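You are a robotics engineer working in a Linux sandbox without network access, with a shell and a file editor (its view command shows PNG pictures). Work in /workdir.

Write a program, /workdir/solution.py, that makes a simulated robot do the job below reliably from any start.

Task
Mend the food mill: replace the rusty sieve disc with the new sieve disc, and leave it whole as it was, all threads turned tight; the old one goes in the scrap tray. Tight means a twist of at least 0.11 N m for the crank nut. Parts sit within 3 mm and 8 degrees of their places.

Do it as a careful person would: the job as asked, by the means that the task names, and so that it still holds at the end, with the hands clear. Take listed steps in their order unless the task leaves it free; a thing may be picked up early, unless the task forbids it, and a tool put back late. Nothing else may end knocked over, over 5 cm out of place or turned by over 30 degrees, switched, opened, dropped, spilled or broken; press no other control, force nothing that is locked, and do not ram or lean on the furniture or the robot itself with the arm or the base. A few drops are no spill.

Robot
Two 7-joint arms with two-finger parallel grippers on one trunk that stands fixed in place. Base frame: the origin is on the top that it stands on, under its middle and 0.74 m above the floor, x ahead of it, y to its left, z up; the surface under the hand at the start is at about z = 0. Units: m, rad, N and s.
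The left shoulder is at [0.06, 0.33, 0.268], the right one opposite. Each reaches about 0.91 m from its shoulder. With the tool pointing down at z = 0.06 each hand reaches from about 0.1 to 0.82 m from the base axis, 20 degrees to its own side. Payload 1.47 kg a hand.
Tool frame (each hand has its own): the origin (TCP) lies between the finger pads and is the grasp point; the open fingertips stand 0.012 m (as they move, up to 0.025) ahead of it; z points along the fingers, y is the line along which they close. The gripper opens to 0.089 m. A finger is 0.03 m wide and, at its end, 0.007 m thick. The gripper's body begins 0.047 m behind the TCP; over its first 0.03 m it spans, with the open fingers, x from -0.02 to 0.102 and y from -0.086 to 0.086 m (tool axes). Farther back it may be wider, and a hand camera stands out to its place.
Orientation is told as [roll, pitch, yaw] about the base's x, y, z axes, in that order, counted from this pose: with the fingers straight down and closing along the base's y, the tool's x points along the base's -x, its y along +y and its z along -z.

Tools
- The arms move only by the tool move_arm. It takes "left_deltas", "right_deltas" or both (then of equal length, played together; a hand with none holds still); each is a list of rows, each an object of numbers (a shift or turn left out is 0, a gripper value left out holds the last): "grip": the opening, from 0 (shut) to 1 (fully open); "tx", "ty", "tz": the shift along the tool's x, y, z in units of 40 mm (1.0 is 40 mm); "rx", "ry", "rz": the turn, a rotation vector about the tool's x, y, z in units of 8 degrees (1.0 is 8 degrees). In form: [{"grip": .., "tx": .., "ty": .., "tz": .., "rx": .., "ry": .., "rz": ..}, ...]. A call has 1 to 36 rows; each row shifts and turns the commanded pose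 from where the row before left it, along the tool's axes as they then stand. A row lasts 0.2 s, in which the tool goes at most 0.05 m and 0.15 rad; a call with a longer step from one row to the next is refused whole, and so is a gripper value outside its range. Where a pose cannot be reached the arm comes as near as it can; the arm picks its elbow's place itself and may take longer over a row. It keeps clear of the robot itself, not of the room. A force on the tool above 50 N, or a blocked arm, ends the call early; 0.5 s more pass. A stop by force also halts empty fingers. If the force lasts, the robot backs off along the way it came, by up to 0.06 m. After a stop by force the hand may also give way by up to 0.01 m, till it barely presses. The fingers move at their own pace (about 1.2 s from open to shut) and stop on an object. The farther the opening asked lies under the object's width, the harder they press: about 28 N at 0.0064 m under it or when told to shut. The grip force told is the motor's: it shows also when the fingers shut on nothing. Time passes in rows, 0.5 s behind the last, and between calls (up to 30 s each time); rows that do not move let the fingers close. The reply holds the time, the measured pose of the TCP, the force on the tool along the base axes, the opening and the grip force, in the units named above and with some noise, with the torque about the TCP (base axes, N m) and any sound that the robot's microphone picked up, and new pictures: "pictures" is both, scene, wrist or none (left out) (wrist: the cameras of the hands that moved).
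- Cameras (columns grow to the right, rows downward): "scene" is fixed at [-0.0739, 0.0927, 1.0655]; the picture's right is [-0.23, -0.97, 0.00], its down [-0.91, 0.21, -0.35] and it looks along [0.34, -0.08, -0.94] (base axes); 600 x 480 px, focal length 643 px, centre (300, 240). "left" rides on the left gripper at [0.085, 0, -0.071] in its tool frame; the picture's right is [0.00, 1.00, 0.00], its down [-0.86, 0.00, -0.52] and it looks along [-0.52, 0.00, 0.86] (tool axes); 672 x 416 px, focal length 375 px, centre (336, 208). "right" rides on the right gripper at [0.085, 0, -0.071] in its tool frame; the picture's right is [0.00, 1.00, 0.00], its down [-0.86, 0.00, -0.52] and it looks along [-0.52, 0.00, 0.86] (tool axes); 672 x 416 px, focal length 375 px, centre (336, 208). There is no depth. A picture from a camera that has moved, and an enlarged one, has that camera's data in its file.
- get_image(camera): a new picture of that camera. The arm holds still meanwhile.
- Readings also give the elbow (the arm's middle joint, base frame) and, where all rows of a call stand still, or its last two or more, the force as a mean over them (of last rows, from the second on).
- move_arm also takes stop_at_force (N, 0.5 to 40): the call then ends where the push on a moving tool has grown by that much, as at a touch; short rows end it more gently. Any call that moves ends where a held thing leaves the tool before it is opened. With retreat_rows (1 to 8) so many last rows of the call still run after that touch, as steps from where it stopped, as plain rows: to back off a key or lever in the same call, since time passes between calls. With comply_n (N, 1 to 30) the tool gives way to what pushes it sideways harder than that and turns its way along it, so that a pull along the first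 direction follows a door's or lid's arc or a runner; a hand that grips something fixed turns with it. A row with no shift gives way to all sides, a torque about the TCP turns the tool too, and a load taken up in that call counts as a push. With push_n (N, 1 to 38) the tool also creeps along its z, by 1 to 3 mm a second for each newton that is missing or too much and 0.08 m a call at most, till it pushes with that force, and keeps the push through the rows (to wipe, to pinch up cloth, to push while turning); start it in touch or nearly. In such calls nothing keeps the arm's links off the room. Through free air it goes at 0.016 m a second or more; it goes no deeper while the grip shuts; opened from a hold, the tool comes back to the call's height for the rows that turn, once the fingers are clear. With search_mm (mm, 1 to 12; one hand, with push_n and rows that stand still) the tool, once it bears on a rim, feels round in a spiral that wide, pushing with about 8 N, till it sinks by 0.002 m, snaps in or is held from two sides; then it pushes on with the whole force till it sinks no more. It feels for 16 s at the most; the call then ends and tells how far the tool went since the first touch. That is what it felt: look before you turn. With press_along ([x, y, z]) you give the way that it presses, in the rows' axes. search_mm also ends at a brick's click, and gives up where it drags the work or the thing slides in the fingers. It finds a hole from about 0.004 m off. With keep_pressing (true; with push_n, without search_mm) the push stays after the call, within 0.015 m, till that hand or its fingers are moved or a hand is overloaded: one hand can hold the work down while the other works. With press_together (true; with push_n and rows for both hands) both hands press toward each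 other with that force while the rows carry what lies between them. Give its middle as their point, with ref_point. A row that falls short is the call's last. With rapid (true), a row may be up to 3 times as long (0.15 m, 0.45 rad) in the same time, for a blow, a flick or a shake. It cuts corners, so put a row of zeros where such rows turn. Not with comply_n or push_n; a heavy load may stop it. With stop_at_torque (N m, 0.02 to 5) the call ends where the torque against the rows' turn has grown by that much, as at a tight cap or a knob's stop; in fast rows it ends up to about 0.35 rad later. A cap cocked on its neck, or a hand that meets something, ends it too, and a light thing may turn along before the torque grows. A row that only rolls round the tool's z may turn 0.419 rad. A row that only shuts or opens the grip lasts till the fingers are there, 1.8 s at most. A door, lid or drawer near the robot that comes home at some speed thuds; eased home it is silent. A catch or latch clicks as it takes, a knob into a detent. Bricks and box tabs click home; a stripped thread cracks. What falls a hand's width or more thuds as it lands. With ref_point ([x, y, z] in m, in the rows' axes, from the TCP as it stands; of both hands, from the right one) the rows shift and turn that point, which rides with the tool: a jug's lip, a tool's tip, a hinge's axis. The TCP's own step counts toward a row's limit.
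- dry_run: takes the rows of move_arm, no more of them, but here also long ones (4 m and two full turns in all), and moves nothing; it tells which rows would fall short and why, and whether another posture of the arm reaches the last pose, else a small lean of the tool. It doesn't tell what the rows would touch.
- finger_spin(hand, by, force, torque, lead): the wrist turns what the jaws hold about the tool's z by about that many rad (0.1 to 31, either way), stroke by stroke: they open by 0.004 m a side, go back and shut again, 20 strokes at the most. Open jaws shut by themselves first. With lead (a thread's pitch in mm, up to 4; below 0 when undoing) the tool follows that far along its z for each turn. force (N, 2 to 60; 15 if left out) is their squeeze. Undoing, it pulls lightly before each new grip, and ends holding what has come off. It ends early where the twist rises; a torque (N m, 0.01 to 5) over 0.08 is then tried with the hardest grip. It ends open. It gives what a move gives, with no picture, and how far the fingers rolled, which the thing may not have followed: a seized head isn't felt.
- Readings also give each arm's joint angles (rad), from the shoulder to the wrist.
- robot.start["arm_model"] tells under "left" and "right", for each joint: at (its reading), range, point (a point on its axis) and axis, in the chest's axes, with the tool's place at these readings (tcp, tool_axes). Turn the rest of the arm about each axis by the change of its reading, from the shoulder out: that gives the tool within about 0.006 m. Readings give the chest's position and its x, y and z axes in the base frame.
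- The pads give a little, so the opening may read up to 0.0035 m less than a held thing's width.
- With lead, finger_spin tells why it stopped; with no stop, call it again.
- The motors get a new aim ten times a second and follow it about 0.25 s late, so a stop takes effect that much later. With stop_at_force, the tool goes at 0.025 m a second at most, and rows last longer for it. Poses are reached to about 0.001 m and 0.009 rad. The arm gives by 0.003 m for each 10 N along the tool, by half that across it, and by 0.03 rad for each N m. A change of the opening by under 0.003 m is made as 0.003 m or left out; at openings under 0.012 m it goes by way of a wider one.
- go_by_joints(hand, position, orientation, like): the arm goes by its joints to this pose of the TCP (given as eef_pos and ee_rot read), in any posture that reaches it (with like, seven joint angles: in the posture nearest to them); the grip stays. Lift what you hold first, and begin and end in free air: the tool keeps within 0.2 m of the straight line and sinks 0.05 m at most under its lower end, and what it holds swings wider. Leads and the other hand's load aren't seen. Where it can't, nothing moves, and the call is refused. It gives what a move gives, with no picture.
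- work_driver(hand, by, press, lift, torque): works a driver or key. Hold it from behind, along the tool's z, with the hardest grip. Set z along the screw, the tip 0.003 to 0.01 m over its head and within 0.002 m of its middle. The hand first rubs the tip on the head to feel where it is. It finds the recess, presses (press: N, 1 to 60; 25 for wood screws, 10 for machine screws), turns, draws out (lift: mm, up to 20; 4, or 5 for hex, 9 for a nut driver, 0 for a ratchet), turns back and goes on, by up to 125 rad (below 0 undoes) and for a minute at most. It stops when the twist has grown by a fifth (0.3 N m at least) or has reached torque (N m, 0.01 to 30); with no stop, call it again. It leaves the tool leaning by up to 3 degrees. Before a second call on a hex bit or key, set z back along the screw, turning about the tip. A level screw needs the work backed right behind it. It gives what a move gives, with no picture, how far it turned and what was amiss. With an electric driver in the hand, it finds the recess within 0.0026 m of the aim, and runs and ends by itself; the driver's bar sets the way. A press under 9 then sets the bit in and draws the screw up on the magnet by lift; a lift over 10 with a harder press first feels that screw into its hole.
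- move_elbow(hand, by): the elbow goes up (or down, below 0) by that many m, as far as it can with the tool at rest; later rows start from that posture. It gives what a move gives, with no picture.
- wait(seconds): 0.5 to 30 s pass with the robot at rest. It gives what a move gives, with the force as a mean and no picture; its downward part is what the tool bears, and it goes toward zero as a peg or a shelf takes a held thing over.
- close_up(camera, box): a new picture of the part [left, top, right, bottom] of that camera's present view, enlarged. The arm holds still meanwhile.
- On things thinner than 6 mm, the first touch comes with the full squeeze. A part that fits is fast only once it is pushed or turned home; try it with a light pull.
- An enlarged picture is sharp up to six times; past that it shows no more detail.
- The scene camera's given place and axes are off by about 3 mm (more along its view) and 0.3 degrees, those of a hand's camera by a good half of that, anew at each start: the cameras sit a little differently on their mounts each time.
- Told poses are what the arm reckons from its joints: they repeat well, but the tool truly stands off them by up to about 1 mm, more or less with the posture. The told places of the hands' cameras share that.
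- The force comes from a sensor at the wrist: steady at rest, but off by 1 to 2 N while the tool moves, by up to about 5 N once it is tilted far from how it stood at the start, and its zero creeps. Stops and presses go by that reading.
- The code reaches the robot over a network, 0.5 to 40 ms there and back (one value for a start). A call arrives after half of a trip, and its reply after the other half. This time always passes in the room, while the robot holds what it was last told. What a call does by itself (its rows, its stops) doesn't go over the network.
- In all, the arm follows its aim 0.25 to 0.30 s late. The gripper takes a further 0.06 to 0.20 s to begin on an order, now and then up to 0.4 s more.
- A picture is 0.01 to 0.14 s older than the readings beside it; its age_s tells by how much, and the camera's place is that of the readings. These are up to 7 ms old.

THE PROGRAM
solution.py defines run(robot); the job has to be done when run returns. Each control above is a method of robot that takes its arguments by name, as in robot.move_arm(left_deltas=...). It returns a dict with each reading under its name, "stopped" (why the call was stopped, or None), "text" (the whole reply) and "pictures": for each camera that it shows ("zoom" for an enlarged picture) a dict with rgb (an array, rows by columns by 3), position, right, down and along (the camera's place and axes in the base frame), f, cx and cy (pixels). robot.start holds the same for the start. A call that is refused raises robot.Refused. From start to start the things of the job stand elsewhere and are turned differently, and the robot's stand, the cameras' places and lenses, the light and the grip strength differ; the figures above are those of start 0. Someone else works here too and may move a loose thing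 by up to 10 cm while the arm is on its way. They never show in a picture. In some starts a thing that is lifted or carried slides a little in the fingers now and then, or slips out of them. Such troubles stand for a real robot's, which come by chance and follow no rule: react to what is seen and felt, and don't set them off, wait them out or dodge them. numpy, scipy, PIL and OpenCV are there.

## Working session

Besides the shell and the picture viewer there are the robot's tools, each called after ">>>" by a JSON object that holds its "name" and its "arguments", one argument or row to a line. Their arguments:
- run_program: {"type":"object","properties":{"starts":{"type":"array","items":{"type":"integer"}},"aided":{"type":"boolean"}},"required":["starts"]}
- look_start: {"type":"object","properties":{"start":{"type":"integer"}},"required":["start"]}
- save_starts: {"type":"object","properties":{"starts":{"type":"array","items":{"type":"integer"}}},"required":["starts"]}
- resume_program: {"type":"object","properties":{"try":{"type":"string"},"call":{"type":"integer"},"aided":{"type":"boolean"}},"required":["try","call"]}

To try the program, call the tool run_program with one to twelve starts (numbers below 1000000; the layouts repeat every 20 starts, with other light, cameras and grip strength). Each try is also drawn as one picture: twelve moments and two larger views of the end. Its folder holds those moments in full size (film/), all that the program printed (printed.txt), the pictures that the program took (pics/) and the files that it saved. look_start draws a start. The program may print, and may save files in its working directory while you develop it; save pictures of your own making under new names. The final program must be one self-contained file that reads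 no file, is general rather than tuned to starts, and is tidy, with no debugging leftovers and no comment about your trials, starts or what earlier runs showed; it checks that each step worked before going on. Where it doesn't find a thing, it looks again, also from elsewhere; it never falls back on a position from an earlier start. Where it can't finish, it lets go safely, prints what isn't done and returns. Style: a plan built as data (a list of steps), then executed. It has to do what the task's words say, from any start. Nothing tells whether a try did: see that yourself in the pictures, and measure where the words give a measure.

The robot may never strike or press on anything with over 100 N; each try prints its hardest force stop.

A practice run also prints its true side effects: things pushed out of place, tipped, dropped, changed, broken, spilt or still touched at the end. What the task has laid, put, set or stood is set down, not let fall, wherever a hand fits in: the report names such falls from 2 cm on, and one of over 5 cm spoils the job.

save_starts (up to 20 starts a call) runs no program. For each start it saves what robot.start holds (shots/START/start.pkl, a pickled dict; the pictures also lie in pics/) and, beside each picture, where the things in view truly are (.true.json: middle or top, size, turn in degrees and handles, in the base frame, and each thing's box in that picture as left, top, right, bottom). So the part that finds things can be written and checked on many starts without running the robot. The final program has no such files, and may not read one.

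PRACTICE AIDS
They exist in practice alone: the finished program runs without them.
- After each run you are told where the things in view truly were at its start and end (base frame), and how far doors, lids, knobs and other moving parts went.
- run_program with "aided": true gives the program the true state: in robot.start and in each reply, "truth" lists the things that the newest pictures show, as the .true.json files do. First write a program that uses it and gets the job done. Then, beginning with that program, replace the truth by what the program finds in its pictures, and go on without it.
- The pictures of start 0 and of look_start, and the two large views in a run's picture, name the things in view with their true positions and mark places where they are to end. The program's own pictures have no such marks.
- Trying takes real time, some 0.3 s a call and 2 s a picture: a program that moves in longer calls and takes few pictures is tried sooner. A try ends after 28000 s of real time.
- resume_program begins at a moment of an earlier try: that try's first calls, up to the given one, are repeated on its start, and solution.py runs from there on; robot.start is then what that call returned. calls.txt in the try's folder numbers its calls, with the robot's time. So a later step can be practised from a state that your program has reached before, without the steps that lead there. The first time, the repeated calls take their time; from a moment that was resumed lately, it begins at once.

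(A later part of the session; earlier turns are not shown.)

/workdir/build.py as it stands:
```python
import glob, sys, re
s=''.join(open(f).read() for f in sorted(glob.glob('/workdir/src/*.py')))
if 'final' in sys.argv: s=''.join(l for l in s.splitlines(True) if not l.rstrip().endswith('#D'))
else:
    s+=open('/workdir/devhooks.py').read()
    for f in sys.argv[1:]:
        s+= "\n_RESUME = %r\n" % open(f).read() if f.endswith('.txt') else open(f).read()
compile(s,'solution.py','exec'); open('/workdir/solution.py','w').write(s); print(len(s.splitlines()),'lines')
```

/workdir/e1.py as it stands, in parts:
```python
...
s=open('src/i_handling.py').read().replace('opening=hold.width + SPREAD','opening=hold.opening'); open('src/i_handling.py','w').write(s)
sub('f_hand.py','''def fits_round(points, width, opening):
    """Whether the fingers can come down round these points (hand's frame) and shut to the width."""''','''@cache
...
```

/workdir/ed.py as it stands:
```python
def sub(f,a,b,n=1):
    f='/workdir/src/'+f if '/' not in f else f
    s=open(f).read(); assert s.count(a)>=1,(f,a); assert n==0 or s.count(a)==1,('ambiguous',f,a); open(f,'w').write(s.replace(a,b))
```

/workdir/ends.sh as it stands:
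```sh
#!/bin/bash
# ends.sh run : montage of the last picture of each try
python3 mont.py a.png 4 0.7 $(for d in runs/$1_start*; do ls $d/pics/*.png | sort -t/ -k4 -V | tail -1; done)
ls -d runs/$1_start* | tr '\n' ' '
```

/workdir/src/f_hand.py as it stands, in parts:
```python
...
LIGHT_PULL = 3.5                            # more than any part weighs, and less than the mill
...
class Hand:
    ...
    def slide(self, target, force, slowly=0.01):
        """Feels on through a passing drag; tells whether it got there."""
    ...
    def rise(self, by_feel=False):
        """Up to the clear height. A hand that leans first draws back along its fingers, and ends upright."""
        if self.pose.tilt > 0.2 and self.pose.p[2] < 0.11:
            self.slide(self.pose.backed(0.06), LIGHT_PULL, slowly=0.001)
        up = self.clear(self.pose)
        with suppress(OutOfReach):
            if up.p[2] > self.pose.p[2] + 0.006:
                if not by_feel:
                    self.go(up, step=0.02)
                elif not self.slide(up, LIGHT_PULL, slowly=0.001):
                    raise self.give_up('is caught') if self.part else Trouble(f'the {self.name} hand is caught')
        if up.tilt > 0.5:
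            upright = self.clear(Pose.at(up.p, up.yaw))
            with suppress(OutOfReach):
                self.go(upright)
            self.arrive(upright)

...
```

>>> {"name": "run_program", "arguments": {
  "starts": [412,413,414,415,416,417,418,419,420,421,422,423],
  "aided": true
}}

```text
start 412: the program ran to its end; ended at 622 s after 320 calls; force stops 0; side effects: none; picture: runs/062_start412/film.png
truly, at the start (base frame, m): food mill bowl middle [0.407, 0.007, 0.059], turned -90.0 degrees; sieve disc middle [0.116, -0.158, 0.01], turned -53.0 degrees; mill paddle middle [0.399, -0.053, 0.07], turned -90.0 degrees; mill crank middle [0.399, -0.077, 0.11], turned -90.0 degrees; crank nut middle [0.399, -0.045, 0.117], turned -90.0 degrees; rusty sieve disc middle [0.399, -0.045, 0.042], turned -90.0 degrees; scrap tray inside top [0.3, 0.27, 0.004], turned -90.0 degrees; scrap tray middle [0.3, 0.27, 0.01], turned -90.0 degrees; leaflet middle [0.649, 0.078, 0.133], turned -97.0 degrees
truly, at the end (base frame, m): food mill bowl middle [0.409, 0.006, 0.059], turned -93.0 degrees; rusty sieve disc middle [0.3, 0.272, 0.014], turned -54.0 degrees; scrap tray inside top [0.3, 0.27, 0.004], turned -90.0 degrees
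[320] The mill is mended.

start 413: the program ran to its end; ended at 694 s after 367 calls; force stops 0; side effects: none; picture: runs/062_start413/film.png
truly, at the start (base frame, m): food mill bowl middle [0.283, -0.035, 0.059], turned -79.0 degrees; sieve disc middle [0.287, -0.333, 0.01], turned -138.0 degrees; mill paddle middle [0.285, -0.095, 0.07], turned -79.0 degrees; mill crank middle [0.29, -0.119, 0.11], turned -79.0 degrees; crank nut middle [0.284, -0.087, 0.117], turned -79.0 degrees; rusty sieve disc middle [0.284, -0.087, 0.042], turned -79.0 degrees; scrap tray inside top [0.25, 0.27, 0.004], turned -90.0 degrees; leaflet middle [0.56, 0.083, 0.133], turned -101.0 degrees; scrap tray middle [0.25, 0.27, 0.01], turned -90.0 degrees
truly, at the end (base frame, m): food mill bowl middle [0.282, -0.038, 0.059], turned -80.0 degrees; sieve disc middle [0.284, -0.09, 0.042], turned -87.0 degrees; mill paddle middle [0.285, -0.098, 0.07], turned -79.0 degrees; mill crank middle [0.29, -0.12, 0.111], turned -80.0 degrees; crank nut middle [0.283, -0.09, 0.117], turned -126.0 degrees; rusty sieve disc middle [0.251, 0.272, 0.014], turned -55.0 degrees; scrap tray inside top [0.25, 0.27, 0.004], turned -90.0 degrees
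[367] The mill is mended.

start 414: the program ran to its end; ended at 676 s after 347 calls; force stops 0; side effects: none; picture: runs/062_start414/film.png
truly, at the start (base frame, m): food mill bowl middle [0.251, -0.002, 0.059], turned -91.0 degrees; sieve disc middle [0.272, -0.299, 0.01], turned -34.0 degrees; mill paddle middle [0.24, -0.062, 0.07], turned -91.0 degrees; mill crank middle [0.24, -0.085, 0.11], turned -91.0 degrees; crank nut middle [0.241, -0.053, 0.117], turned -91.0 degrees; rusty sieve disc middle [0.241, -0.053, 0.042], turned -91.0 degrees; leaflet middle [0.569, -0.094, 0.133], turned -78.0 degrees; scrap tray middle [0.3, 0.27, 0.01], turned -90.0 degrees
truly, at the end (base frame, m): food mill bowl middle [0.248, -0.007, 0.059], turned -93.0 degrees; sieve disc middle [0.237, -0.058, 0.042], turned 9.0 degrees; mill paddle middle [0.237, -0.066, 0.07], turned -93.0 degrees; mill crank middle [0.235, -0.089, 0.11], turned -95.0 degrees; crank nut middle [0.237, -0.058, 0.117], turned 29.0 degrees; rusty sieve disc middle [0.301, 0.272, 0.014], turned -50.0 degrees; scrap tray inside top [0.3, 0.27, 0.004], turned -90.0 degrees
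[347] The mill is mended.

start 415: the program ran to its end; ended at 624 s after 323 calls; force stops 0; side effects: none; picture: runs/062_start415/film.png
truly, at the start (base frame, m): food mill bowl middle [0.348, 0.002, 0.059], turned -69.0 degrees; sieve disc middle [0.224, -0.271, 0.01], turned -151.0 degrees; mill paddle middle [0.361, -0.058, 0.07], turned -69.0 degrees; mill crank middle [0.37, -0.079, 0.11], turned -69.0 degrees; crank nut middle [0.358, -0.049, 0.117], turned -69.0 degrees; rusty sieve disc middle [0.358, -0.049, 0.042], turned -69.0 degrees; scrap tray inside top [0.3, 0.27, 0.004], turned -90.0 degrees; scrap tray middle [0.3, 0.27, 0.01], turned -90.0 degrees; leaflet middle [0.65, -0.02, 0.133], turned -96.0 degrees
truly, at the end (base frame, m): food mill bowl middle [0.351, -0.001, 0.059], turned -70.0 degrees; rusty sieve disc middle [0.3, 0.272, 0.014], turned -30.0 degrees; scrap tray inside top [0.3, 0.27, 0.004], turned -90.0 degrees
[323] The mill is mended.

start 416: the program ran to its end; ended at 614 s after 322 calls; force stops 0; side effects: none; picture: runs/062_start416/film.png
truly, at the start (base frame, m): food mill bowl middle [0.39, -0.142, 0.059], turned -94.0 degrees; sieve disc middle [0.293, -0.42, 0.01], turned -130.0 degrees; mill paddle middle [0.377, -0.201, 0.07], turned -94.0 degrees; mill crank middle [0.376, -0.224, 0.11], turned -94.0 degrees; crank nut middle [0.378, -0.192, 0.117], turned -94.0 degrees; rusty sieve disc middle [0.378, -0.192, 0.042], turned -94.0 degrees; scrap tray inside top [0.25, 0.17, 0.004], turned -90.0 degrees; leaflet middle [0.621, -0.137, 0.133], turned -92.0 degrees; scrap tray middle [0.25, 0.17, 0.01], turned -90.0 degrees
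truly, at the end (base frame, m): food mill bowl middle [0.39, -0.142, 0.059], turned -92.0 degrees; sieve disc middle [0.38, -0.193, 0.042], turned -86.0 degrees; mill paddle middle [0.379, -0.201, 0.07], turned -95.0 degrees; mill crank middle [0.377, -0.224, 0.11], turned -97.0 degrees; crank nut middle [0.38, -0.193, 0.117], turned 67.0 degrees; rusty sieve disc middle [0.25, 0.17, 0.014], turned -68.0 degrees; scrap tray inside top [0.25, 0.17, 0.004], turned -90.0 degrees
[322] The mill is mended.

start 417: the program ran to its end; ended at 614 s after 323 calls; force stops 0; side effects: none; picture: runs/062_start417/film.png
truly, at the start (base frame, m): food mill bowl middle [0.205, -0.037, 0.059], turned -84.0 degrees; sieve disc middle [0.202, -0.295, 0.01], turned -111.0 degrees; mill paddle middle [0.202, -0.097, 0.07], turned -84.0 degrees; mill crank middle [0.205, -0.121, 0.11], turned -84.0 degrees; crank nut middle [0.202, -0.089, 0.117], turned -84.0 degrees; rusty sieve disc middle [0.202, -0.089, 0.042], turned -84.0 degrees; scrap tray inside top [0.25, 0.22, 0.004], turned -90.0 degrees; leaflet middle [0.549, 0.059, 0.133], turned -98.0 degrees; scrap tray middle [0.25, 0.22, 0.01], turned -90.0 degrees
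truly, at the end (base frame, m): food mill bowl middle [0.204, -0.038, 0.059], turned -85.0 degrees; sieve disc middle [0.2, -0.09, 0.042], turned -59.0 degrees; mill paddle middle [0.201, -0.098, 0.07], turned -82.0 degrees; mill crank middle [0.204, -0.121, 0.111], turned -83.0 degrees; crank nut middle [0.2, -0.09, 0.117], turned -179.0 degrees; rusty sieve disc middle [0.249, 0.222, 0.014], turned -65.0 degrees; scrap tray inside top [0.25, 0.22, 0.004], turned -90.0 degrees
[323] The mill is mended.

start 418: the program ran to its end; ended at 640 s after 328 calls; force stops 0; side effects: none; picture: runs/062_start418/film.png
truly, at the start (base frame, m): food mill bowl middle [0.397, 0.076, 0.059], turned -104.0 degrees; sieve disc middle [0.161, -0.181, 0.01], turned -31.0 degrees; mill paddle middle [0.374, 0.02, 0.07], turned -104.0 degrees; mill crank middle [0.369, -0.003, 0.11], turned -104.0 degrees; crank nut middle [0.377, 0.028, 0.117], turned -104.0 degrees; rusty sieve disc middle [0.377, 0.028, 0.042], turned -104.0 degrees; scrap tray inside top [0.3, 0.37, 0.004], turned -90.0 degrees; scrap tray middle [0.3, 0.37, 0.01], turned -90.0 degrees; leaflet middle [0.653, 0.132, 0.133], turned -93.0 degrees
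truly, at the end (base frame, m): food mill bowl middle [0.397, 0.076, 0.059], turned -104.0 degrees; sieve disc middle [0.377, 0.028, 0.042], turned -39.0 degrees; mill paddle middle [0.375, 0.02, 0.07], turned -98.0 degrees; mill crank middle [0.372, -0.003, 0.11], turned -99.0 degrees; crank nut middle [0.377, 0.028, 0.117], turned -177.0 degrees; rusty sieve disc middle [0.3, 0.37, 0.014], turned -51.0 degrees; scrap tray inside top [0.3, 0.37, 0.004], turned -90.0 degrees; scrap tray middle [0.3, 0.37, 0.01], turned -90.0 degrees
[328] The mill is mended.

start 419: the program ran to its end; ended at 663 s after 340 calls; force stops 0; side effects: none; picture: runs/062_start419/film.png
truly, at the start (base frame, m): food mill bowl middle [0.212, -0.048, 0.059], turned -103.0 degrees; sieve disc middle [0.37, -0.336, 0.01], turned -23.0 degrees; mill paddle middle [0.189, -0.105, 0.07], turned -103.0 degrees; mill crank middle [0.185, -0.128, 0.11], turned -103.0 degrees; crank nut middle [0.192, -0.096, 0.117], turned -103.0 degrees; rusty sieve disc middle [0.192, -0.096, 0.042], turned -103.0 degrees; scrap tray inside top [0.25, 0.22, 0.004], turned -90.0 degrees; leaflet middle [0.535, -0.015, 0.133], turned -88.0 degrees
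truly, at the end (base frame, m): food mill bowl middle [0.212, -0.048, 0.059], turned -104.0 degrees; rusty sieve disc middle [0.25, 0.223, 0.014], turned -74.0 degrees; scrap tray inside top [0.25, 0.22, 0.004], turned -90.0 degrees
[340] The mill is mended.

start 420: the program ran to its end; ended at 753 s after 387 calls; force stops 0; side effects: none; picture: runs/062_start420/film.png
truly, at the start (base frame, m): food mill bowl middle [0.265, -0.015, 0.059], turned -142.0 degrees; sieve disc middle [0.349, -0.301, 0.01], turned -163.0 degrees; mill paddle middle [0.212, -0.045, 0.07], turned -142.0 degrees; mill crank middle [0.193, -0.059, 0.11], turned -142.0 degrees; crank nut middle [0.219, -0.04, 0.117], turned -142.0 degrees; rusty sieve disc middle [0.219, -0.04, 0.042], turned -142.0 degrees; scrap tray inside top [0.3, 0.27, 0.004], turned -90.0 degrees; leaflet middle [0.572, -0.148, 0.133], turned -88.0 degrees; scrap tray middle [0.3, 0.27, 0.01], turned -90.0 degrees
truly, at the end (base frame, m): food mill bowl middle [0.264, -0.015, 0.059], turned -141.0 degrees; sieve disc middle [0.219, -0.041, 0.042], turned -106.0 degrees; mill paddle middle [0.212, -0.046, 0.07], turned -141.0 degrees; mill crank middle [0.194, -0.061, 0.11], turned -142.0 degrees; crank nut middle [0.219, -0.041, 0.117], turned -106.0 degrees; rusty sieve disc middle [0.3, 0.271, 0.014], turned -104.0 degrees; scrap tray inside top [0.3, 0.27, 0.004], turned -90.0 degrees
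[113] lift the crank off and lay it aside: the crank is caught
[237] SOUND thud
[237] put the new disc in: the new sieve disc slipped out of the fingers
[387] The mill is mended.

start 421: the program ran to its end; ended at 653 s after 345 calls; force stops 0; side effects: none; picture: runs/062_start421/film.png
truly, at the start (base frame, m): food mill bowl middle [0.208, -0.015, 0.059], turned -85.0 degrees; sieve disc middle [0.336, -0.268, 0.01], turned 176.0 degrees; mill paddle middle [0.203, -0.075, 0.07], turned -85.0 degrees; mill crank middle [0.206, -0.099, 0.11], turned -85.0 degrees; crank nut middle [0.203, -0.066, 0.117], turned -85.0 degrees; rusty sieve disc middle [0.203, -0.066, 0.042], turned -85.0 degrees; scrap tray inside top [0.3, 0.27, 0.004], turned -90.0 degrees; leaflet middle [0.601, 0.019, 0.133], turned -109.0 degrees; scrap tray middle [0.3, 0.27, 0.01], turned -90.0 degrees
truly, at the end (base frame, m): food mill bowl middle [0.21, -0.019, 0.059], turned -85.0 degrees; sieve disc middle [0.205, -0.071, 0.042], turned -139.0 degrees; mill paddle middle [0.207, -0.079, 0.07], turned -81.0 degrees; mill crank middle [0.21, -0.102, 0.11], turned -83.0 degrees; crank nut middle [0.206, -0.071, 0.117], turned -123.0 degrees; rusty sieve disc middle [0.3, 0.271, 0.014], turned -40.0 degrees; scrap tray inside top [0.3, 0.27, 0.004], turned -90.0 degrees
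[345] The mill is mended.

start 422: the program ran to its end; ended at 639 s after 336 calls; force stops 0; side effects: none; picture: runs/062_start422/film.png
truly, at the start (base frame, m): food mill bowl middle [0.318, -0.039, 0.059], turned -91.0 degrees; sieve disc middle [0.332, -0.313, 0.01], turned 16.0 degrees; mill paddle middle [0.309, -0.098, 0.07], turned -91.0 degrees; mill crank middle [0.309, -0.122, 0.11], turned -91.0 degrees; crank nut middle [0.309, -0.09, 0.117], turned -91.0 degrees; rusty sieve disc middle [0.309, -0.09, 0.042], turned -91.0 degrees; scrap tray inside top [0.25, 0.32, 0.004], turned -90.0 degrees; leaflet middle [0.592, -0.04, 0.133], turned -96.0 degrees
truly, at the end (base frame, m): food mill bowl middle [0.32, -0.039, 0.059], turned -92.0 degrees; sieve disc middle [0.31, -0.091, 0.042], turned 53.0 degrees; mill paddle middle [0.31, -0.099, 0.07], turned -93.0 degrees; mill crank middle [0.308, -0.122, 0.11], turned -95.0 degrees; crank nut middle [0.31, -0.09, 0.117], turned -17.0 degrees; rusty sieve disc middle [0.251, 0.323, 0.014], turned -48.0 degrees; scrap tray inside top [0.25, 0.32, 0.004], turned -90.0 degrees
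[336] The mill is mended.

start 423: the program ran to its end; ended at 636 s after 322 calls; force stops 0; side effects: none; picture: runs/062_start423/film.png
truly, at the start (base frame, m): food mill bowl middle [0.247, -0.044, 0.059], turned -110.0 degrees; sieve disc middle [0.303, -0.353, 0.01], turned -136.0 degrees; mill paddle middle [0.219, -0.097, 0.07], turned -110.0 degrees; mill crank middle [0.211, -0.119, 0.11], turned -110.0 degrees; crank nut middle [0.222, -0.089, 0.117], turned -110.0 degrees; rusty sieve disc middle [0.222, -0.089, 0.042], turned -110.0 degrees; leaflet middle [0.608, -0.1, 0.133], turned -75.0 degrees; scrap tray middle [0.3, 0.27, 0.01], turned -90.0 degrees
truly, at the end (base frame, m): food mill bowl middle [0.248, -0.043, 0.059], turned -107.0 degrees; sieve disc middle [0.225, -0.09, 0.042], turned -74.0 degrees; mill paddle middle [0.223, -0.098, 0.07], turned -103.0 degrees; mill crank middle [0.218, -0.121, 0.11], turned -105.0 degrees; crank nut middle [0.225, -0.09, 0.117], turned 15.0 degrees; rusty sieve disc middle [0.3, 0.27, 0.014], turned -64.0 degrees; scrap tray inside top [0.3, 0.27, 0.004], turned -90.0 degrees
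[322] The mill is mended.
```

```bash
cd /workdir; python3 yaws.py 062; grep -n "drag\|PRINT" runs/062_start420/log.txt | cut -c1-200; sed -n '/lift the crank off/,+22p' runs/062_start420/log.txt | cut -c1-200 | head -40
```

```text
62_start412 paddle: +1 +3 -2 crank: +3 -3 | bowl (-3, array([ 2., -1.,  0.]))
62_start413 paddle: +2 +6 +1 crank: +6 +0 | bowl (-1, array([-1., -3.,  0.]))
62_start414 paddle: +1 +3 +0 crank: +3 -2 | bowl (-2, array([-3., -5.,  0.]))
62_start415 paddle: +0 +2 +1 crank: +2 -1 | bowl (-1, array([ 3., -3.,  0.]))
62_start416 paddle: +1 +2 -3 crank: +2 -5 | bowl (2, array([0., 0., 0.]))
62_start417 paddle: +0 +4 +3 crank: +4 +2 | bowl (-1, array([-1., -1.,  0.]))
62_start418 paddle: +1 +8 +6 crank: +8 +5 | bowl (0, array([0., 0., 0.]))
62_start419 paddle: +0 +3 -1 crank: +3 -2 | bowl (-1, array([0., 0., 0.]))
62_start420 paddle: +1 +3 +0 crank: +3 -1 | bowl (1, array([-1.,  0.,  0.]))
62_start421 paddle: -11 +7 +4 crank: +7 +2 | bowl (0, array([ 2., -4.,  0.]))
62_start422 paddle: +0 +1 -1 crank: +1 -3 | bowl (-1, array([2., 0., 0.]))
62_start423 paddle: +0 +6 +4 crank: +6 +2 | bowl (3, array([1., 1., 0.]))
85:  [113 214s] drag [ 0.2128 -0.0473  0.1258] [ 0.2129 -0.0477  0.1943] [0.3, 0.0, 1.2] 0.0333
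86:  [113 214s] PRINT lift the crank off and lay it aside: the crank is caught
166:  [237 438s] PRINT SOUND thud
167:  [237 438s] PRINT put the new disc in: the new sieve disc slipped out of the fingers
205:  [293 552s] drag [ 0.2206 -0.0417  0.1005] [ 0.2203 -0.0413  0.0978] [0.4, 0.0, 0.2] 0.0216
206:  [294 554s] drag [ 0.2202 -0.0414  0.1005] [ 0.2203 -0.0413  0.0978] [-0.1, -0.4, 0.4] 0.0216
226:  [325 607s] drag [ 0.2203 -0.0407  0.1217] [ 0.22   -0.0414  0.1184] [0.1, -0.2, 0.1] 0.0328
227:  [326 608s] drag [ 0.2204 -0.041   0.1217] [ 0.22   -0.0414  0.1184] [0.4, -0.2, 0.2] 0.0328
277:  [387 753s] PRINT The mill is mended.
  [103 199s] ===== lift the crank off and lay it aside
  [104 199s] chosen right 0.0414 2 0 [ 0.219  -0.0404  0.122 ] [ 0.  0. -0.] 3.5555
  [107 205s] rim 0.8828 [ 0.2193 -0.0416  0.    ]
  [107 205s]    truth food mill bowl err mm [ 0.5 -0.9  0. ] yaw -142.3 -141.0 tilt 0.0 0 at [0.264, -0.015, 0.059]
  [107 205s] near crank 0.7903 [219.7 -41.5  98. ] -138.3661 [ 0.6 17.2 -0. ] 1
  [107 205s]    truth crank err mm [ 0.3  0.2 -0.4] yaw -138.4 -138.0 tilt 17.2 18 at [0.193, -0.065, 0.105]
  [111 211s] near crank 0.8398 [219.8 -41.2  98.1] -138.4455 [ 0.2 17.5  0. ] 1
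  [111 211s]    truth crank err mm [ 0.4  0.4 -0.4] yaw -138.4 -138.0 tilt 17.5 18 at [0.193, -0.065, 0.105]
  [113 214s] drag [ 0.2128 -0.0473  0.1258] [ 0.2129 -0.0477  0.1943] [0.3, 0.0, 1.2] 0.0333
  [113 214s] PRINT lift the crank off and lay it aside: the crank is caught
  [121 229s] rim 0.9191 [ 0.2198 -0.0419  0.    ]
  [121 229s] handle 0.8095 -141.1043
  [121 229s]    truth food mill bowl err mm [ 1.  -1.3  0. ] yaw -141.1 -141.0 tilt 0.0 0 at [0.264, -0.015, 0.059]
  [121 229s] near paddle 0.3907 [219.8 -41.5  36. ] -139.1388 [ 0.  0. -0.] 2
  [121 229s] anchors 588
  [121 229s] anchors 0
  [121 229s] anchors 150
  [121 229s] fallen crank 0.51x331@(0.221,-0.041,0.100)/21 0.33x312@(0.216,-0.040,0.087)/11 0.23x282@(0.158,-0.090,0.094)/160
  [121 229s]    truth crank err mm [-0.1 -0.4  0.1] yaw -138.7 -138.0 tilt 20.7 21 at [0.194, -0.064, 0.104]
  [121 229s] ===== lift the crank off and lay it aside
  [122 229s] chosen right 0.0469 2 0 [ 0.2131 -0.0472  0.1257] [ 0.9 20.7 -0. ] 3.4948
  [124 241s] rim 0.9144 [ 0.2193 -0.0419  0.    ]
  [124 241s]    truth food mill bowl err mm [ 0.5 -1.2  0. ] yaw -141.1 -141.0 tilt 0.0 0 at [0.264, -0.015, 0.059]
```

```bash
cd /workdir; ./ends.sh 062; cat src/c_things.py
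```

```text
runs/062_start412 runs/062_start413 runs/062_start414 runs/062_start415 runs/062_start416 runs/062_start417 runs/062_start418 runs/062_start419 runs/062_start420 runs/062_start421 runs/062_start422 runs/062_start423 # ---------------------------------------------------------------- the things of the job
# Each has its origin on its axis, level with its underside. The mill's handle points along its -x.

RIM_Z, RIM_RADIUS, POST_TOP, PITCH = 0.0922, 0.0919, 0.119, 0.00125
MILL_FEET = [0.099 * heading(angle) + 0.008 * UP for angle in np.radians([90, 210, 330])]
HANDLE_BOX = (-0.207, -0.012, 0.07), (-0.095, 0.012, 0.093)
BLADES = [Pose.at((0, 0, 0.0128), k * 2 * np.pi / 3) @ Pose(R=turned([0.748, 0, 0])) for k in range(3)]
TRAY_FLOOR = 0.004
ROBOT_FEET = [(0.06, 0.33), (0.06, -0.33), (0.0, 0.0)]
PADS = np.array([0, 0, -0.019])     # where the pads meet a part, in the hand's frame


def wall_radius(z):
    return np.interp(z, (0.032, RIM_Z), (0.061, 0.0877))


def in_bowl(points, margin):
    """Which of the points, counted from the foot of the mill's axis, lie in or over its bowl."""
    return (points[..., 2] > 0.03) & (np.hypot(points[..., 0], points[..., 1]) < wall_radius(points[..., 2]) + margin)


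def rim_shape():
    shape = Shape((0, 0, RIM_Z))
    shape.solids.append(lambda p: (np.abs(np.hypot(p[..., 0], p[..., 1]) - wall_radius(p[..., 2]) - 0.002) < 0.002)
                        & (np.abs(p[..., 2] - 0.06) < 0.031))
    shape.circle(RIM_RADIUS, RIM_Z, 110)
    shape.circle(0.0867, RIM_Z, 110)
    shape.cylinder(0.004, 0.03, POST_TOP)
    return shape


def handle_shape():
    shape = Shape((0, 0, RIM_Z))
    shape.tube(0.011, (-0.115, 0, 0.0815), (-0.198, 0, 0.0815), 16)
    for y in (-0.01, 0.01):
        shape.line((-0.093, y, 0.0833), (-0.111, y, 0.0833), 4)
    return shape


def mill_cloud():
    """Points all over the empty mill."""
    bowl = [ring(radius, np.interp(radius, (0.061, 0.0877), (0.032, RIM_Z)), 300) for radius in np.arange(0.054, 0.092, 0.0015)]
    feet = [foot + lattice((-0.008, -0.008, 0), (0.008, 0.008, 0), 0.002) for foot in MILL_FEET]
    legs = [np.linspace(foot, at_height(0.65 * foot, 0.04), 20) + offset for foot in MILL_FEET for offset in ring(0.002, 0.0, 6)]
    bar = lattice((-0.054, -0.006, 0.032), (0.054, 0.006, 0.032), 0.002)
    post = lattice((-0.005, -0.005, 0.032), (0.005, 0.005, POST_TOP), 0.002)
    return np.vstack([*bowl, *feet, *legs, bar, post, lattice(*HANDLE_BOX, 0.003)])


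def tray_shape():
    shape = Shape((0, 0, 0.02))
    shape.square(0.0798, 0.02, 24)
    shape.square(0.0772, 0.02, 16)
    shape.underside.square(0.0798, 0.0, 4)
    shape.box((-0.078, -0.078, 0.0), (0.078, 0.078, TRAY_FLOOR))
    return shape


def disc_shape():
    shape = Shape((0, 0, 0.008))
    shape.circle(0.059, 0.0034, 90)
    shape.circle(0.0109, 0.0036, 16)
    shape.circle(0.0109, 0.02, 24)
    shape.circle(0.0044, 0.02, 12)
    shape.tube(0.0109, (0, 0, 0.0036), (0, 0, 0.02), 4)
    shape.underside.circle(0.059, 0.0, 90)
    shape.underside.circle(0.0045, 0.0, 12)
    shape.cylinder(0.0585, 0.0003, 0.0031)
    shape.cylinder(0.0106, 0.0003, 0.0197)
    return shape


def paddle_shape():
    shape = Shape((0, 0, 0.03))
    shape.circle(0.015, 0.0171, 20)
    shape.circle(0.015, 0.0256, 30)
    shape.tube(0.015, (0, 0, 0.0171), (0, 0, 0.0256), 3)
    shape.tube(0.01095, (0, 0, 0.0256), (0, 0, 0.0577), 10)
    shape.circle(0.01095, 0.0577, 24)
    shape.square(0.0073, 0.0577, 5)
    shape.square(0.0073, 0.0681, 9)
    shape.circle(0.00443, 0.0681, 12)
    for corner in ring(0.0073 * np.sqrt(2), 0.0577, 4):
        shape.line(corner, at_height(corner, 0.0681), 3)
    shape.cylinder(0.0146, 0.0171, 0.0253)
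    shape.cylinder(0.0106, 0.025, 0.0574)
    shape.box((-0.007, -0.007, 0.057), (0.007, 0.007, 0.0678))
    for blade in BLADES:
        corners = blade.apply([(0.0143, -0.0074, 0), (0.0513, -0.0175, 0), (0.0513, 0.0159, 0), (0.0143, 0.0153, 0)])
        for a, b, count in zip(corners, corners[1:], (12, 9, 12)):
            shape.line(a, b, count)
        shape.box((0.0143, -0.007, -0.0006), (0.05, 0.014, 0.0006), blade)
    shape.twins = [Pose.at((0, 0, 0), way * 2 * np.pi / 3) for way in (-1, 1)]
    return shape


def crank_shape():
    shape = Shape((0.03, 0, 0.01))
    shape.circle(0.0163, 0.0014, 30)
    shape.circle(0.0164, 0.014, 44)
    shape.tube(0.0164, (0, 0, 0.0014), (0, 0, 0.014), 4)
    shape.square(0.008, 0.014, 8)
    shape.underside.square(0.008, 0.0, 8)
    for y in (-0.008, 0.008):
        shape.line((0.012, y, 0.004), (0.068, y, 0.004), 14)
        shape.underside.line((0.012, y, 0.0), (0.073, y, 0.0), 14)
    shape.underside.line((0.0735, -0.008, 0.0), (0.0735, 0.008, 0.0), 5)
    shape.tube(0.0128, (0.066, 0, 0.02), (0.066, 0, 0.03), 4)
    shape.circle(0.0114, 0.0327, 14, x=0.066)
    shape.cylinder(0.0159, 0.0017, 0.0137)
    shape.cylinder(0.0118, 0.016, 0.0305, x=0.066)
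    shape.cylinder(0.0065, 0.0003, 0.017, x=0.066)
    shape.box((0, -0.0077, 0.0003), (0.073, 0.0077, 0.0037))
    return shape


def nut_shape():
    shape = Shape((0, 0, 0.0085))
    shape.circle(0.0143, 0.017, 40)
    shape.circle(0.0143, 0.0036, 24)
    shape.circle(0.0043, 0.016, 10)
    shape.circle(0.0053, 0.017, 10)
    shape.tube(0.0146, (0, 0, 0.0036), (0, 0, 0.017), 5)
    shape.circle(0.012, 0.0, 24)
    shape.tube(0.012, (0, 0, 0.0), (0, 0, 0.0036), 2)
    shape.underside.circle(0.0043, 0.0, 12)
    shape.cylinder(0.0135, 0.004, 0.0157)
    shape.cylinder(0.0115, 0.0004, 0.004)
    return shape


@dataclass
class Hold:
    """A way to hold a part."""
    pose: Pose              # the part's, in the hand's frame
    width: float            # between the fingers
    cost: float
    spread: float = 0.018   # how much wider they are opened
    slant: float = 0.0      # by how much the part is out of line until they shut

    @property
    def opening(self):
        return self.width + self.spread

    def grasp(self, pose):
        """The hand's pose for taking the part that has this pose."""
        return pose @ (Pose(PADS) @ Pose(R=turned([self.slant, 0, 0])) @ Pose(-PADS) @ self.pose if self.slant else self.pose).inverse()


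def grips_round(centre, width, count=42):
    """Grips, as (centre, line of closing, width), from all sides across an upright cylinder."""
    return [(np.array(centre), heading(angle), width) for angle in np.linspace(0.5 * np.pi, 2.5 * np.pi, count, endpoint=False)]


def grips_on_faces(centres, width, frame=Pose()):
    return [(frame.apply(centre), side * frame.R[:, 2], width) for centre in centres for side in (-1, 1)]


def holds_by(grips, swings, shifts, cost=0.0):
    """The holds that come of swinging a part about the line of closing and shifting it between the pads."""
    holds, easiest_up = [], turned([0, -0.28, 0]) @ UP      # the hand can lean farther with its camera upward
    for centre, closing, width in grips:
        back = heading(0) if abs(closing[2]) == 1 else (UP - closing[2] * closing) / np.sqrt(1 - closing[2] ** 2)
        for swing in swings:
            R = turned([0, swing, 0]) @ np.array([np.cross(closing, back), closing, back])
            beyond_righting = max(0.0, np.arccos(np.clip(R[:, 2] @ easiest_up, -1, 1)) - 0.8)
            holds += [Hold(Pose(PADS + shift - R @ centre, R), width,
                           cost + 0.5 * Pose(R=R).tilt + 1.5 * beyond_righting + 15 * np.linalg.norm(shift)) for shift in shifts]
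    return holds


def rim_pinches():
    """Holds for a disc that stands on its hub, where the hand cannot come in level."""
    holds = holds_by(grips_on_faces(ring(0.048, 0.0018, 24), 0.003), np.radians(np.arange(7.5, 360, 15)), [-0.003 * UP], 1.0)
    return [replace(hold, slant=slant, cost=hold.cost + 3 * abs(slant) - 2)
            for hold in holds if hold.pose.p[2] < -0.0695 for slant in (-0.92, -0.84, -0.76, 0.76, 0.84, 0.92)]


@dataclass(eq=False)
class Thing:
    name: str
    shape: Shape
    radius: float           # round the shape's middle
    fill: float             # the share of that circle that it covers
    colour: str
    patch: np.ndarray       # points on it that have that colour
    least: float            # the quality from which on a fit counts
    period: float = 0.0     # the turn after which it looks the same; 0 if it is round
    grips: list = ()        # those that it is fitted with
    other_grips: list = ()
    other_holds: list = ()
    seat_z: float = 0.0     # its underside's height in the mill
    entry_z: float = POST_TOP   # that height where it begins to slide on
    play: float = 0.0012    # how far it may be off there
    least_fallen: float = 0.28  # like least, for the evidence of how it has fallen
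    overturned: Pose = field(default_factory=Pose)      # its pose upside down, where that looks much the same from above

    @cached_property
    def true_holds(self):
        return holds_by(self.grips, (0, -0.17, 0.17), [np.zeros(3)])

    @cached_property
    def all_holds(self):
        swings = np.radians(np.arange(0, 360, 12))
        shifts = [np.array([x, 0, z]) for x in (0, -0.008, 0.008) + (-0.013, 0.013) * (self.radius < 0.052) for z in (0, -0.003, 0.006)]
        grips = self.grips[::2] if len(self.grips) > 2 else self.grips
        return [*holds_by(grips, swings, shifts), *holds_by(self.other_grips, swings, shifts, 0.3), *self.other_holds]

    def is_held_true(self, pose):
        """Whether it can be fitted with this pose in the hand's frame."""
        return pose.tilt < 0.3 and bool(np.all(np.abs(pose.apply(self.grips[0][0]) - PADS) < (0.012, 0.004, 0.012)))


OVERTURNED = Pose(R=turned([np.pi, 0, 0]))
RIM, HANDLE, MILL_CLOUD = rim_shape(), handle_shape(), mill_cloud()
TRAY = Thing('scrap tray', tray_shape(), 0.11, 0.65, 'yellow', tray_shape().points[::2] * [0.99, 0.99, 1], 0.5, np.pi / 2)
OLD_DISC, NEW_DISC = (Thing(name, disc_shape(), 0.06, 0.9, colour, ring(0.045, 0.0035, 40), least, 0.0,
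                            grips_round((0, 0, 0.013), 0.0215), grips_on_faces(ring(0.048, 0.0018, 24), 0.003), rim_pinches(),
                            seat_z=0.032, least_fallen=least - 0.06, overturned=OVERTURNED)
                      for name, colour, least in (('rusty sieve disc', 'rust', 0.38), ('new sieve disc', 'grey', 0.5)))
PADDLE = Thing('paddle', paddle_shape(), 0.055, 0.25, 'any', ring(0.006, 0.068, 8), 0.42, 2 * np.pi,
               grips_round((0, 0, 0.045), 0.0218), [grip for blade in BLADES for grip in grips_on_faces([(0.04, 0, 0)], 0.002, blade)],
               seat_z=0.036, entry_z=POST_TOP - 0.018)
CRANK = Thing('crank', crank_shape(), 0.05, 0.25, 'red', ring(0.005, 0.03, 8, x=0.066), 0.52, 2 * np.pi,
              grips_round((0, 0, 0.009), 0.0329, 2),
              grips_round((0, 0, 0.009), 0.0329, 18) + grips_round((0.066, 0, 0.025), 0.0252, 18)
              + grips_round((0.035, 0, 0.002), 0.016, 2) + grips_round((0.045, 0, 0.002), 0.016, 2)
              + grips_on_faces([(0, 0, 0.007)], 0.014) + grips_on_faces([(0.035, 0, 0.002)], 0.004),
              seat_z=0.094, entry_z=0.104, play=0.0006, overturned=Pose.at(0.018 * UP, pitch=-0.26) @ OVERTURNED)
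CRANK_HUB = replace(CRANK, colour='any', patch=ring(0.012, 0.007, 8))       # for finding it where its knob is hidden
NUT = Thing('crank nut', nut_shape(), 0.017, 0.8, 'black', ring(0.01, 0.017, 12), 0.4, 0.0,
            grips_round((0, 0, 0.0085), 0.0287), grips_on_faces([(0, 0, 0.0085)], 0.017),
            seat_z=0.1087, least_fallen=0.14, overturned=OVERTURNED.raised(0.017))
STACK = (NEW_DISC, PADDLE, CRANK, NUT)
```

View /workdir/a.png

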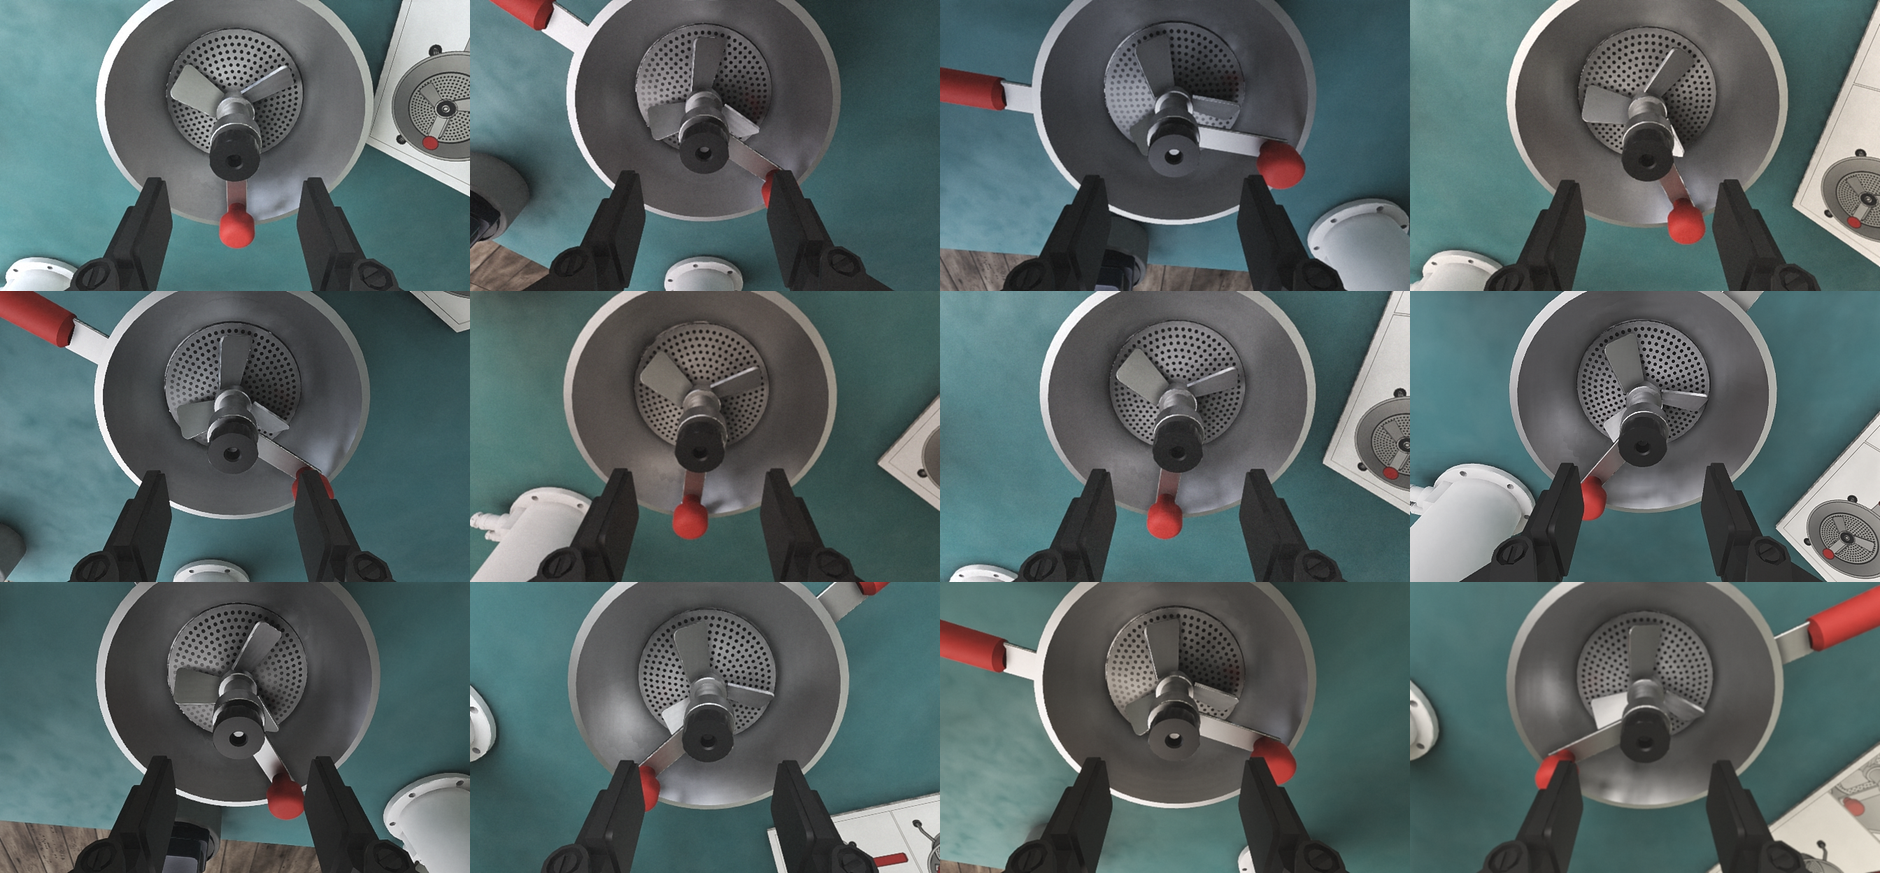

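```bash
cd /workdir; python3 - <<'E'
from ed import sub
sub('f_hand.py', "elif not self.slide(up, LIGHT_PULL, slowly=0.001):", "elif not any(self.slide(up, LIGHT_PULL, slowly=0.001) for _ in range(2)):")
E
python3 build.py
```

```text
2350 lines
```

>>> {"name": "run_program", "arguments": {
  "starts": [403,420],
  "aided": true
}}

```text
start 403: the program ran to its end; ended at 1156 s after 569 calls; force stops 0; side effects: none; picture: runs/063_start403/film.png
truly, at the start (base frame, m): food mill bowl middle [0.247, -0.044, 0.059], turned -110.0 degrees; sieve disc middle [0.303, -0.353, 0.01], turned -136.0 degrees; mill paddle middle [0.219, -0.097, 0.07], turned -110.0 degrees; mill crank middle [0.211, -0.119, 0.11], turned -110.0 degrees; crank nut middle [0.222, -0.089, 0.117], turned -110.0 degrees; rusty sieve disc middle [0.222, -0.089, 0.042], turned -110.0 degrees; scrap tray inside top [0.3, 0.27, 0.004], turned -90.0 degrees; leaflet middle [0.608, -0.1, 0.133], turned -75.0 degrees
truly, at the end (base frame, m): food mill bowl middle [0.243, -0.04, 0.059], turned -109.0 degrees; sieve disc middle [0.219, -0.086, 0.042], turned -77.0 degrees; mill paddle middle [0.216, -0.094, 0.07], turned -105.0 degrees; mill crank middle [0.21, -0.116, 0.11], turned -107.0 degrees; crank nut middle [0.219, -0.086, 0.117], turned 146.0 degrees; rusty sieve disc middle [0.3, 0.271, 0.014], turned 77.0 degrees; scrap tray inside top [0.3, 0.27, 0.004], turned -90.0 degrees
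[181] SOUND thud
[181] put the rusty disc in the scrap tray: the rusty sieve disc slipped out of the fingers
[292] SOUND thud
[292] put the crank back: the crank slipped out of the fingers
[340] put the crank back: the crank slipped out of the fingers
[393] put the crank back: the crank cannot be brought true over the post
[459] start the crank nut on its thread: the crank nut slipped out of the fingers
[569] The mill is mended.

start 420: the program ran to its end; ended at 658 s after 338 calls; force stops 0; side effects: none; picture: runs/063_start420/film.png
truly, at the start (base frame, m): food mill bowl middle [0.265, -0.015, 0.059], turned -142.0 degrees; sieve disc middle [0.349, -0.301, 0.01], turned -163.0 degrees; mill paddle middle [0.212, -0.045, 0.07], turned -142.0 degrees; mill crank middle [0.193, -0.059, 0.11], turned -142.0 degrees; crank nut middle [0.219, -0.04, 0.117], turned -142.0 degrees; rusty sieve disc middle [0.219, -0.04, 0.042], turned -142.0 degrees; scrap tray inside top [0.3, 0.27, 0.004], turned -90.0 degrees; leaflet middle [0.572, -0.148, 0.133], turned -88.0 degrees; scrap tray middle [0.3, 0.27, 0.01], turned -90.0 degrees
truly, at the end (base frame, m): food mill bowl middle [0.264, -0.018, 0.059], turned -142.0 degrees; sieve disc middle [0.219, -0.043, 0.042], turned -102.0 degrees; mill paddle middle [0.212, -0.048, 0.07], turned -142.0 degrees; mill crank middle [0.193, -0.062, 0.11], turned -144.0 degrees; crank nut middle [0.218, -0.043, 0.117], turned -24.0 degrees; rusty sieve disc middle [0.3, 0.271, 0.014], turned -104.0 degrees; scrap tray inside top [0.3, 0.27, 0.004], turned -90.0 degrees
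[338] The mill is mended.
```

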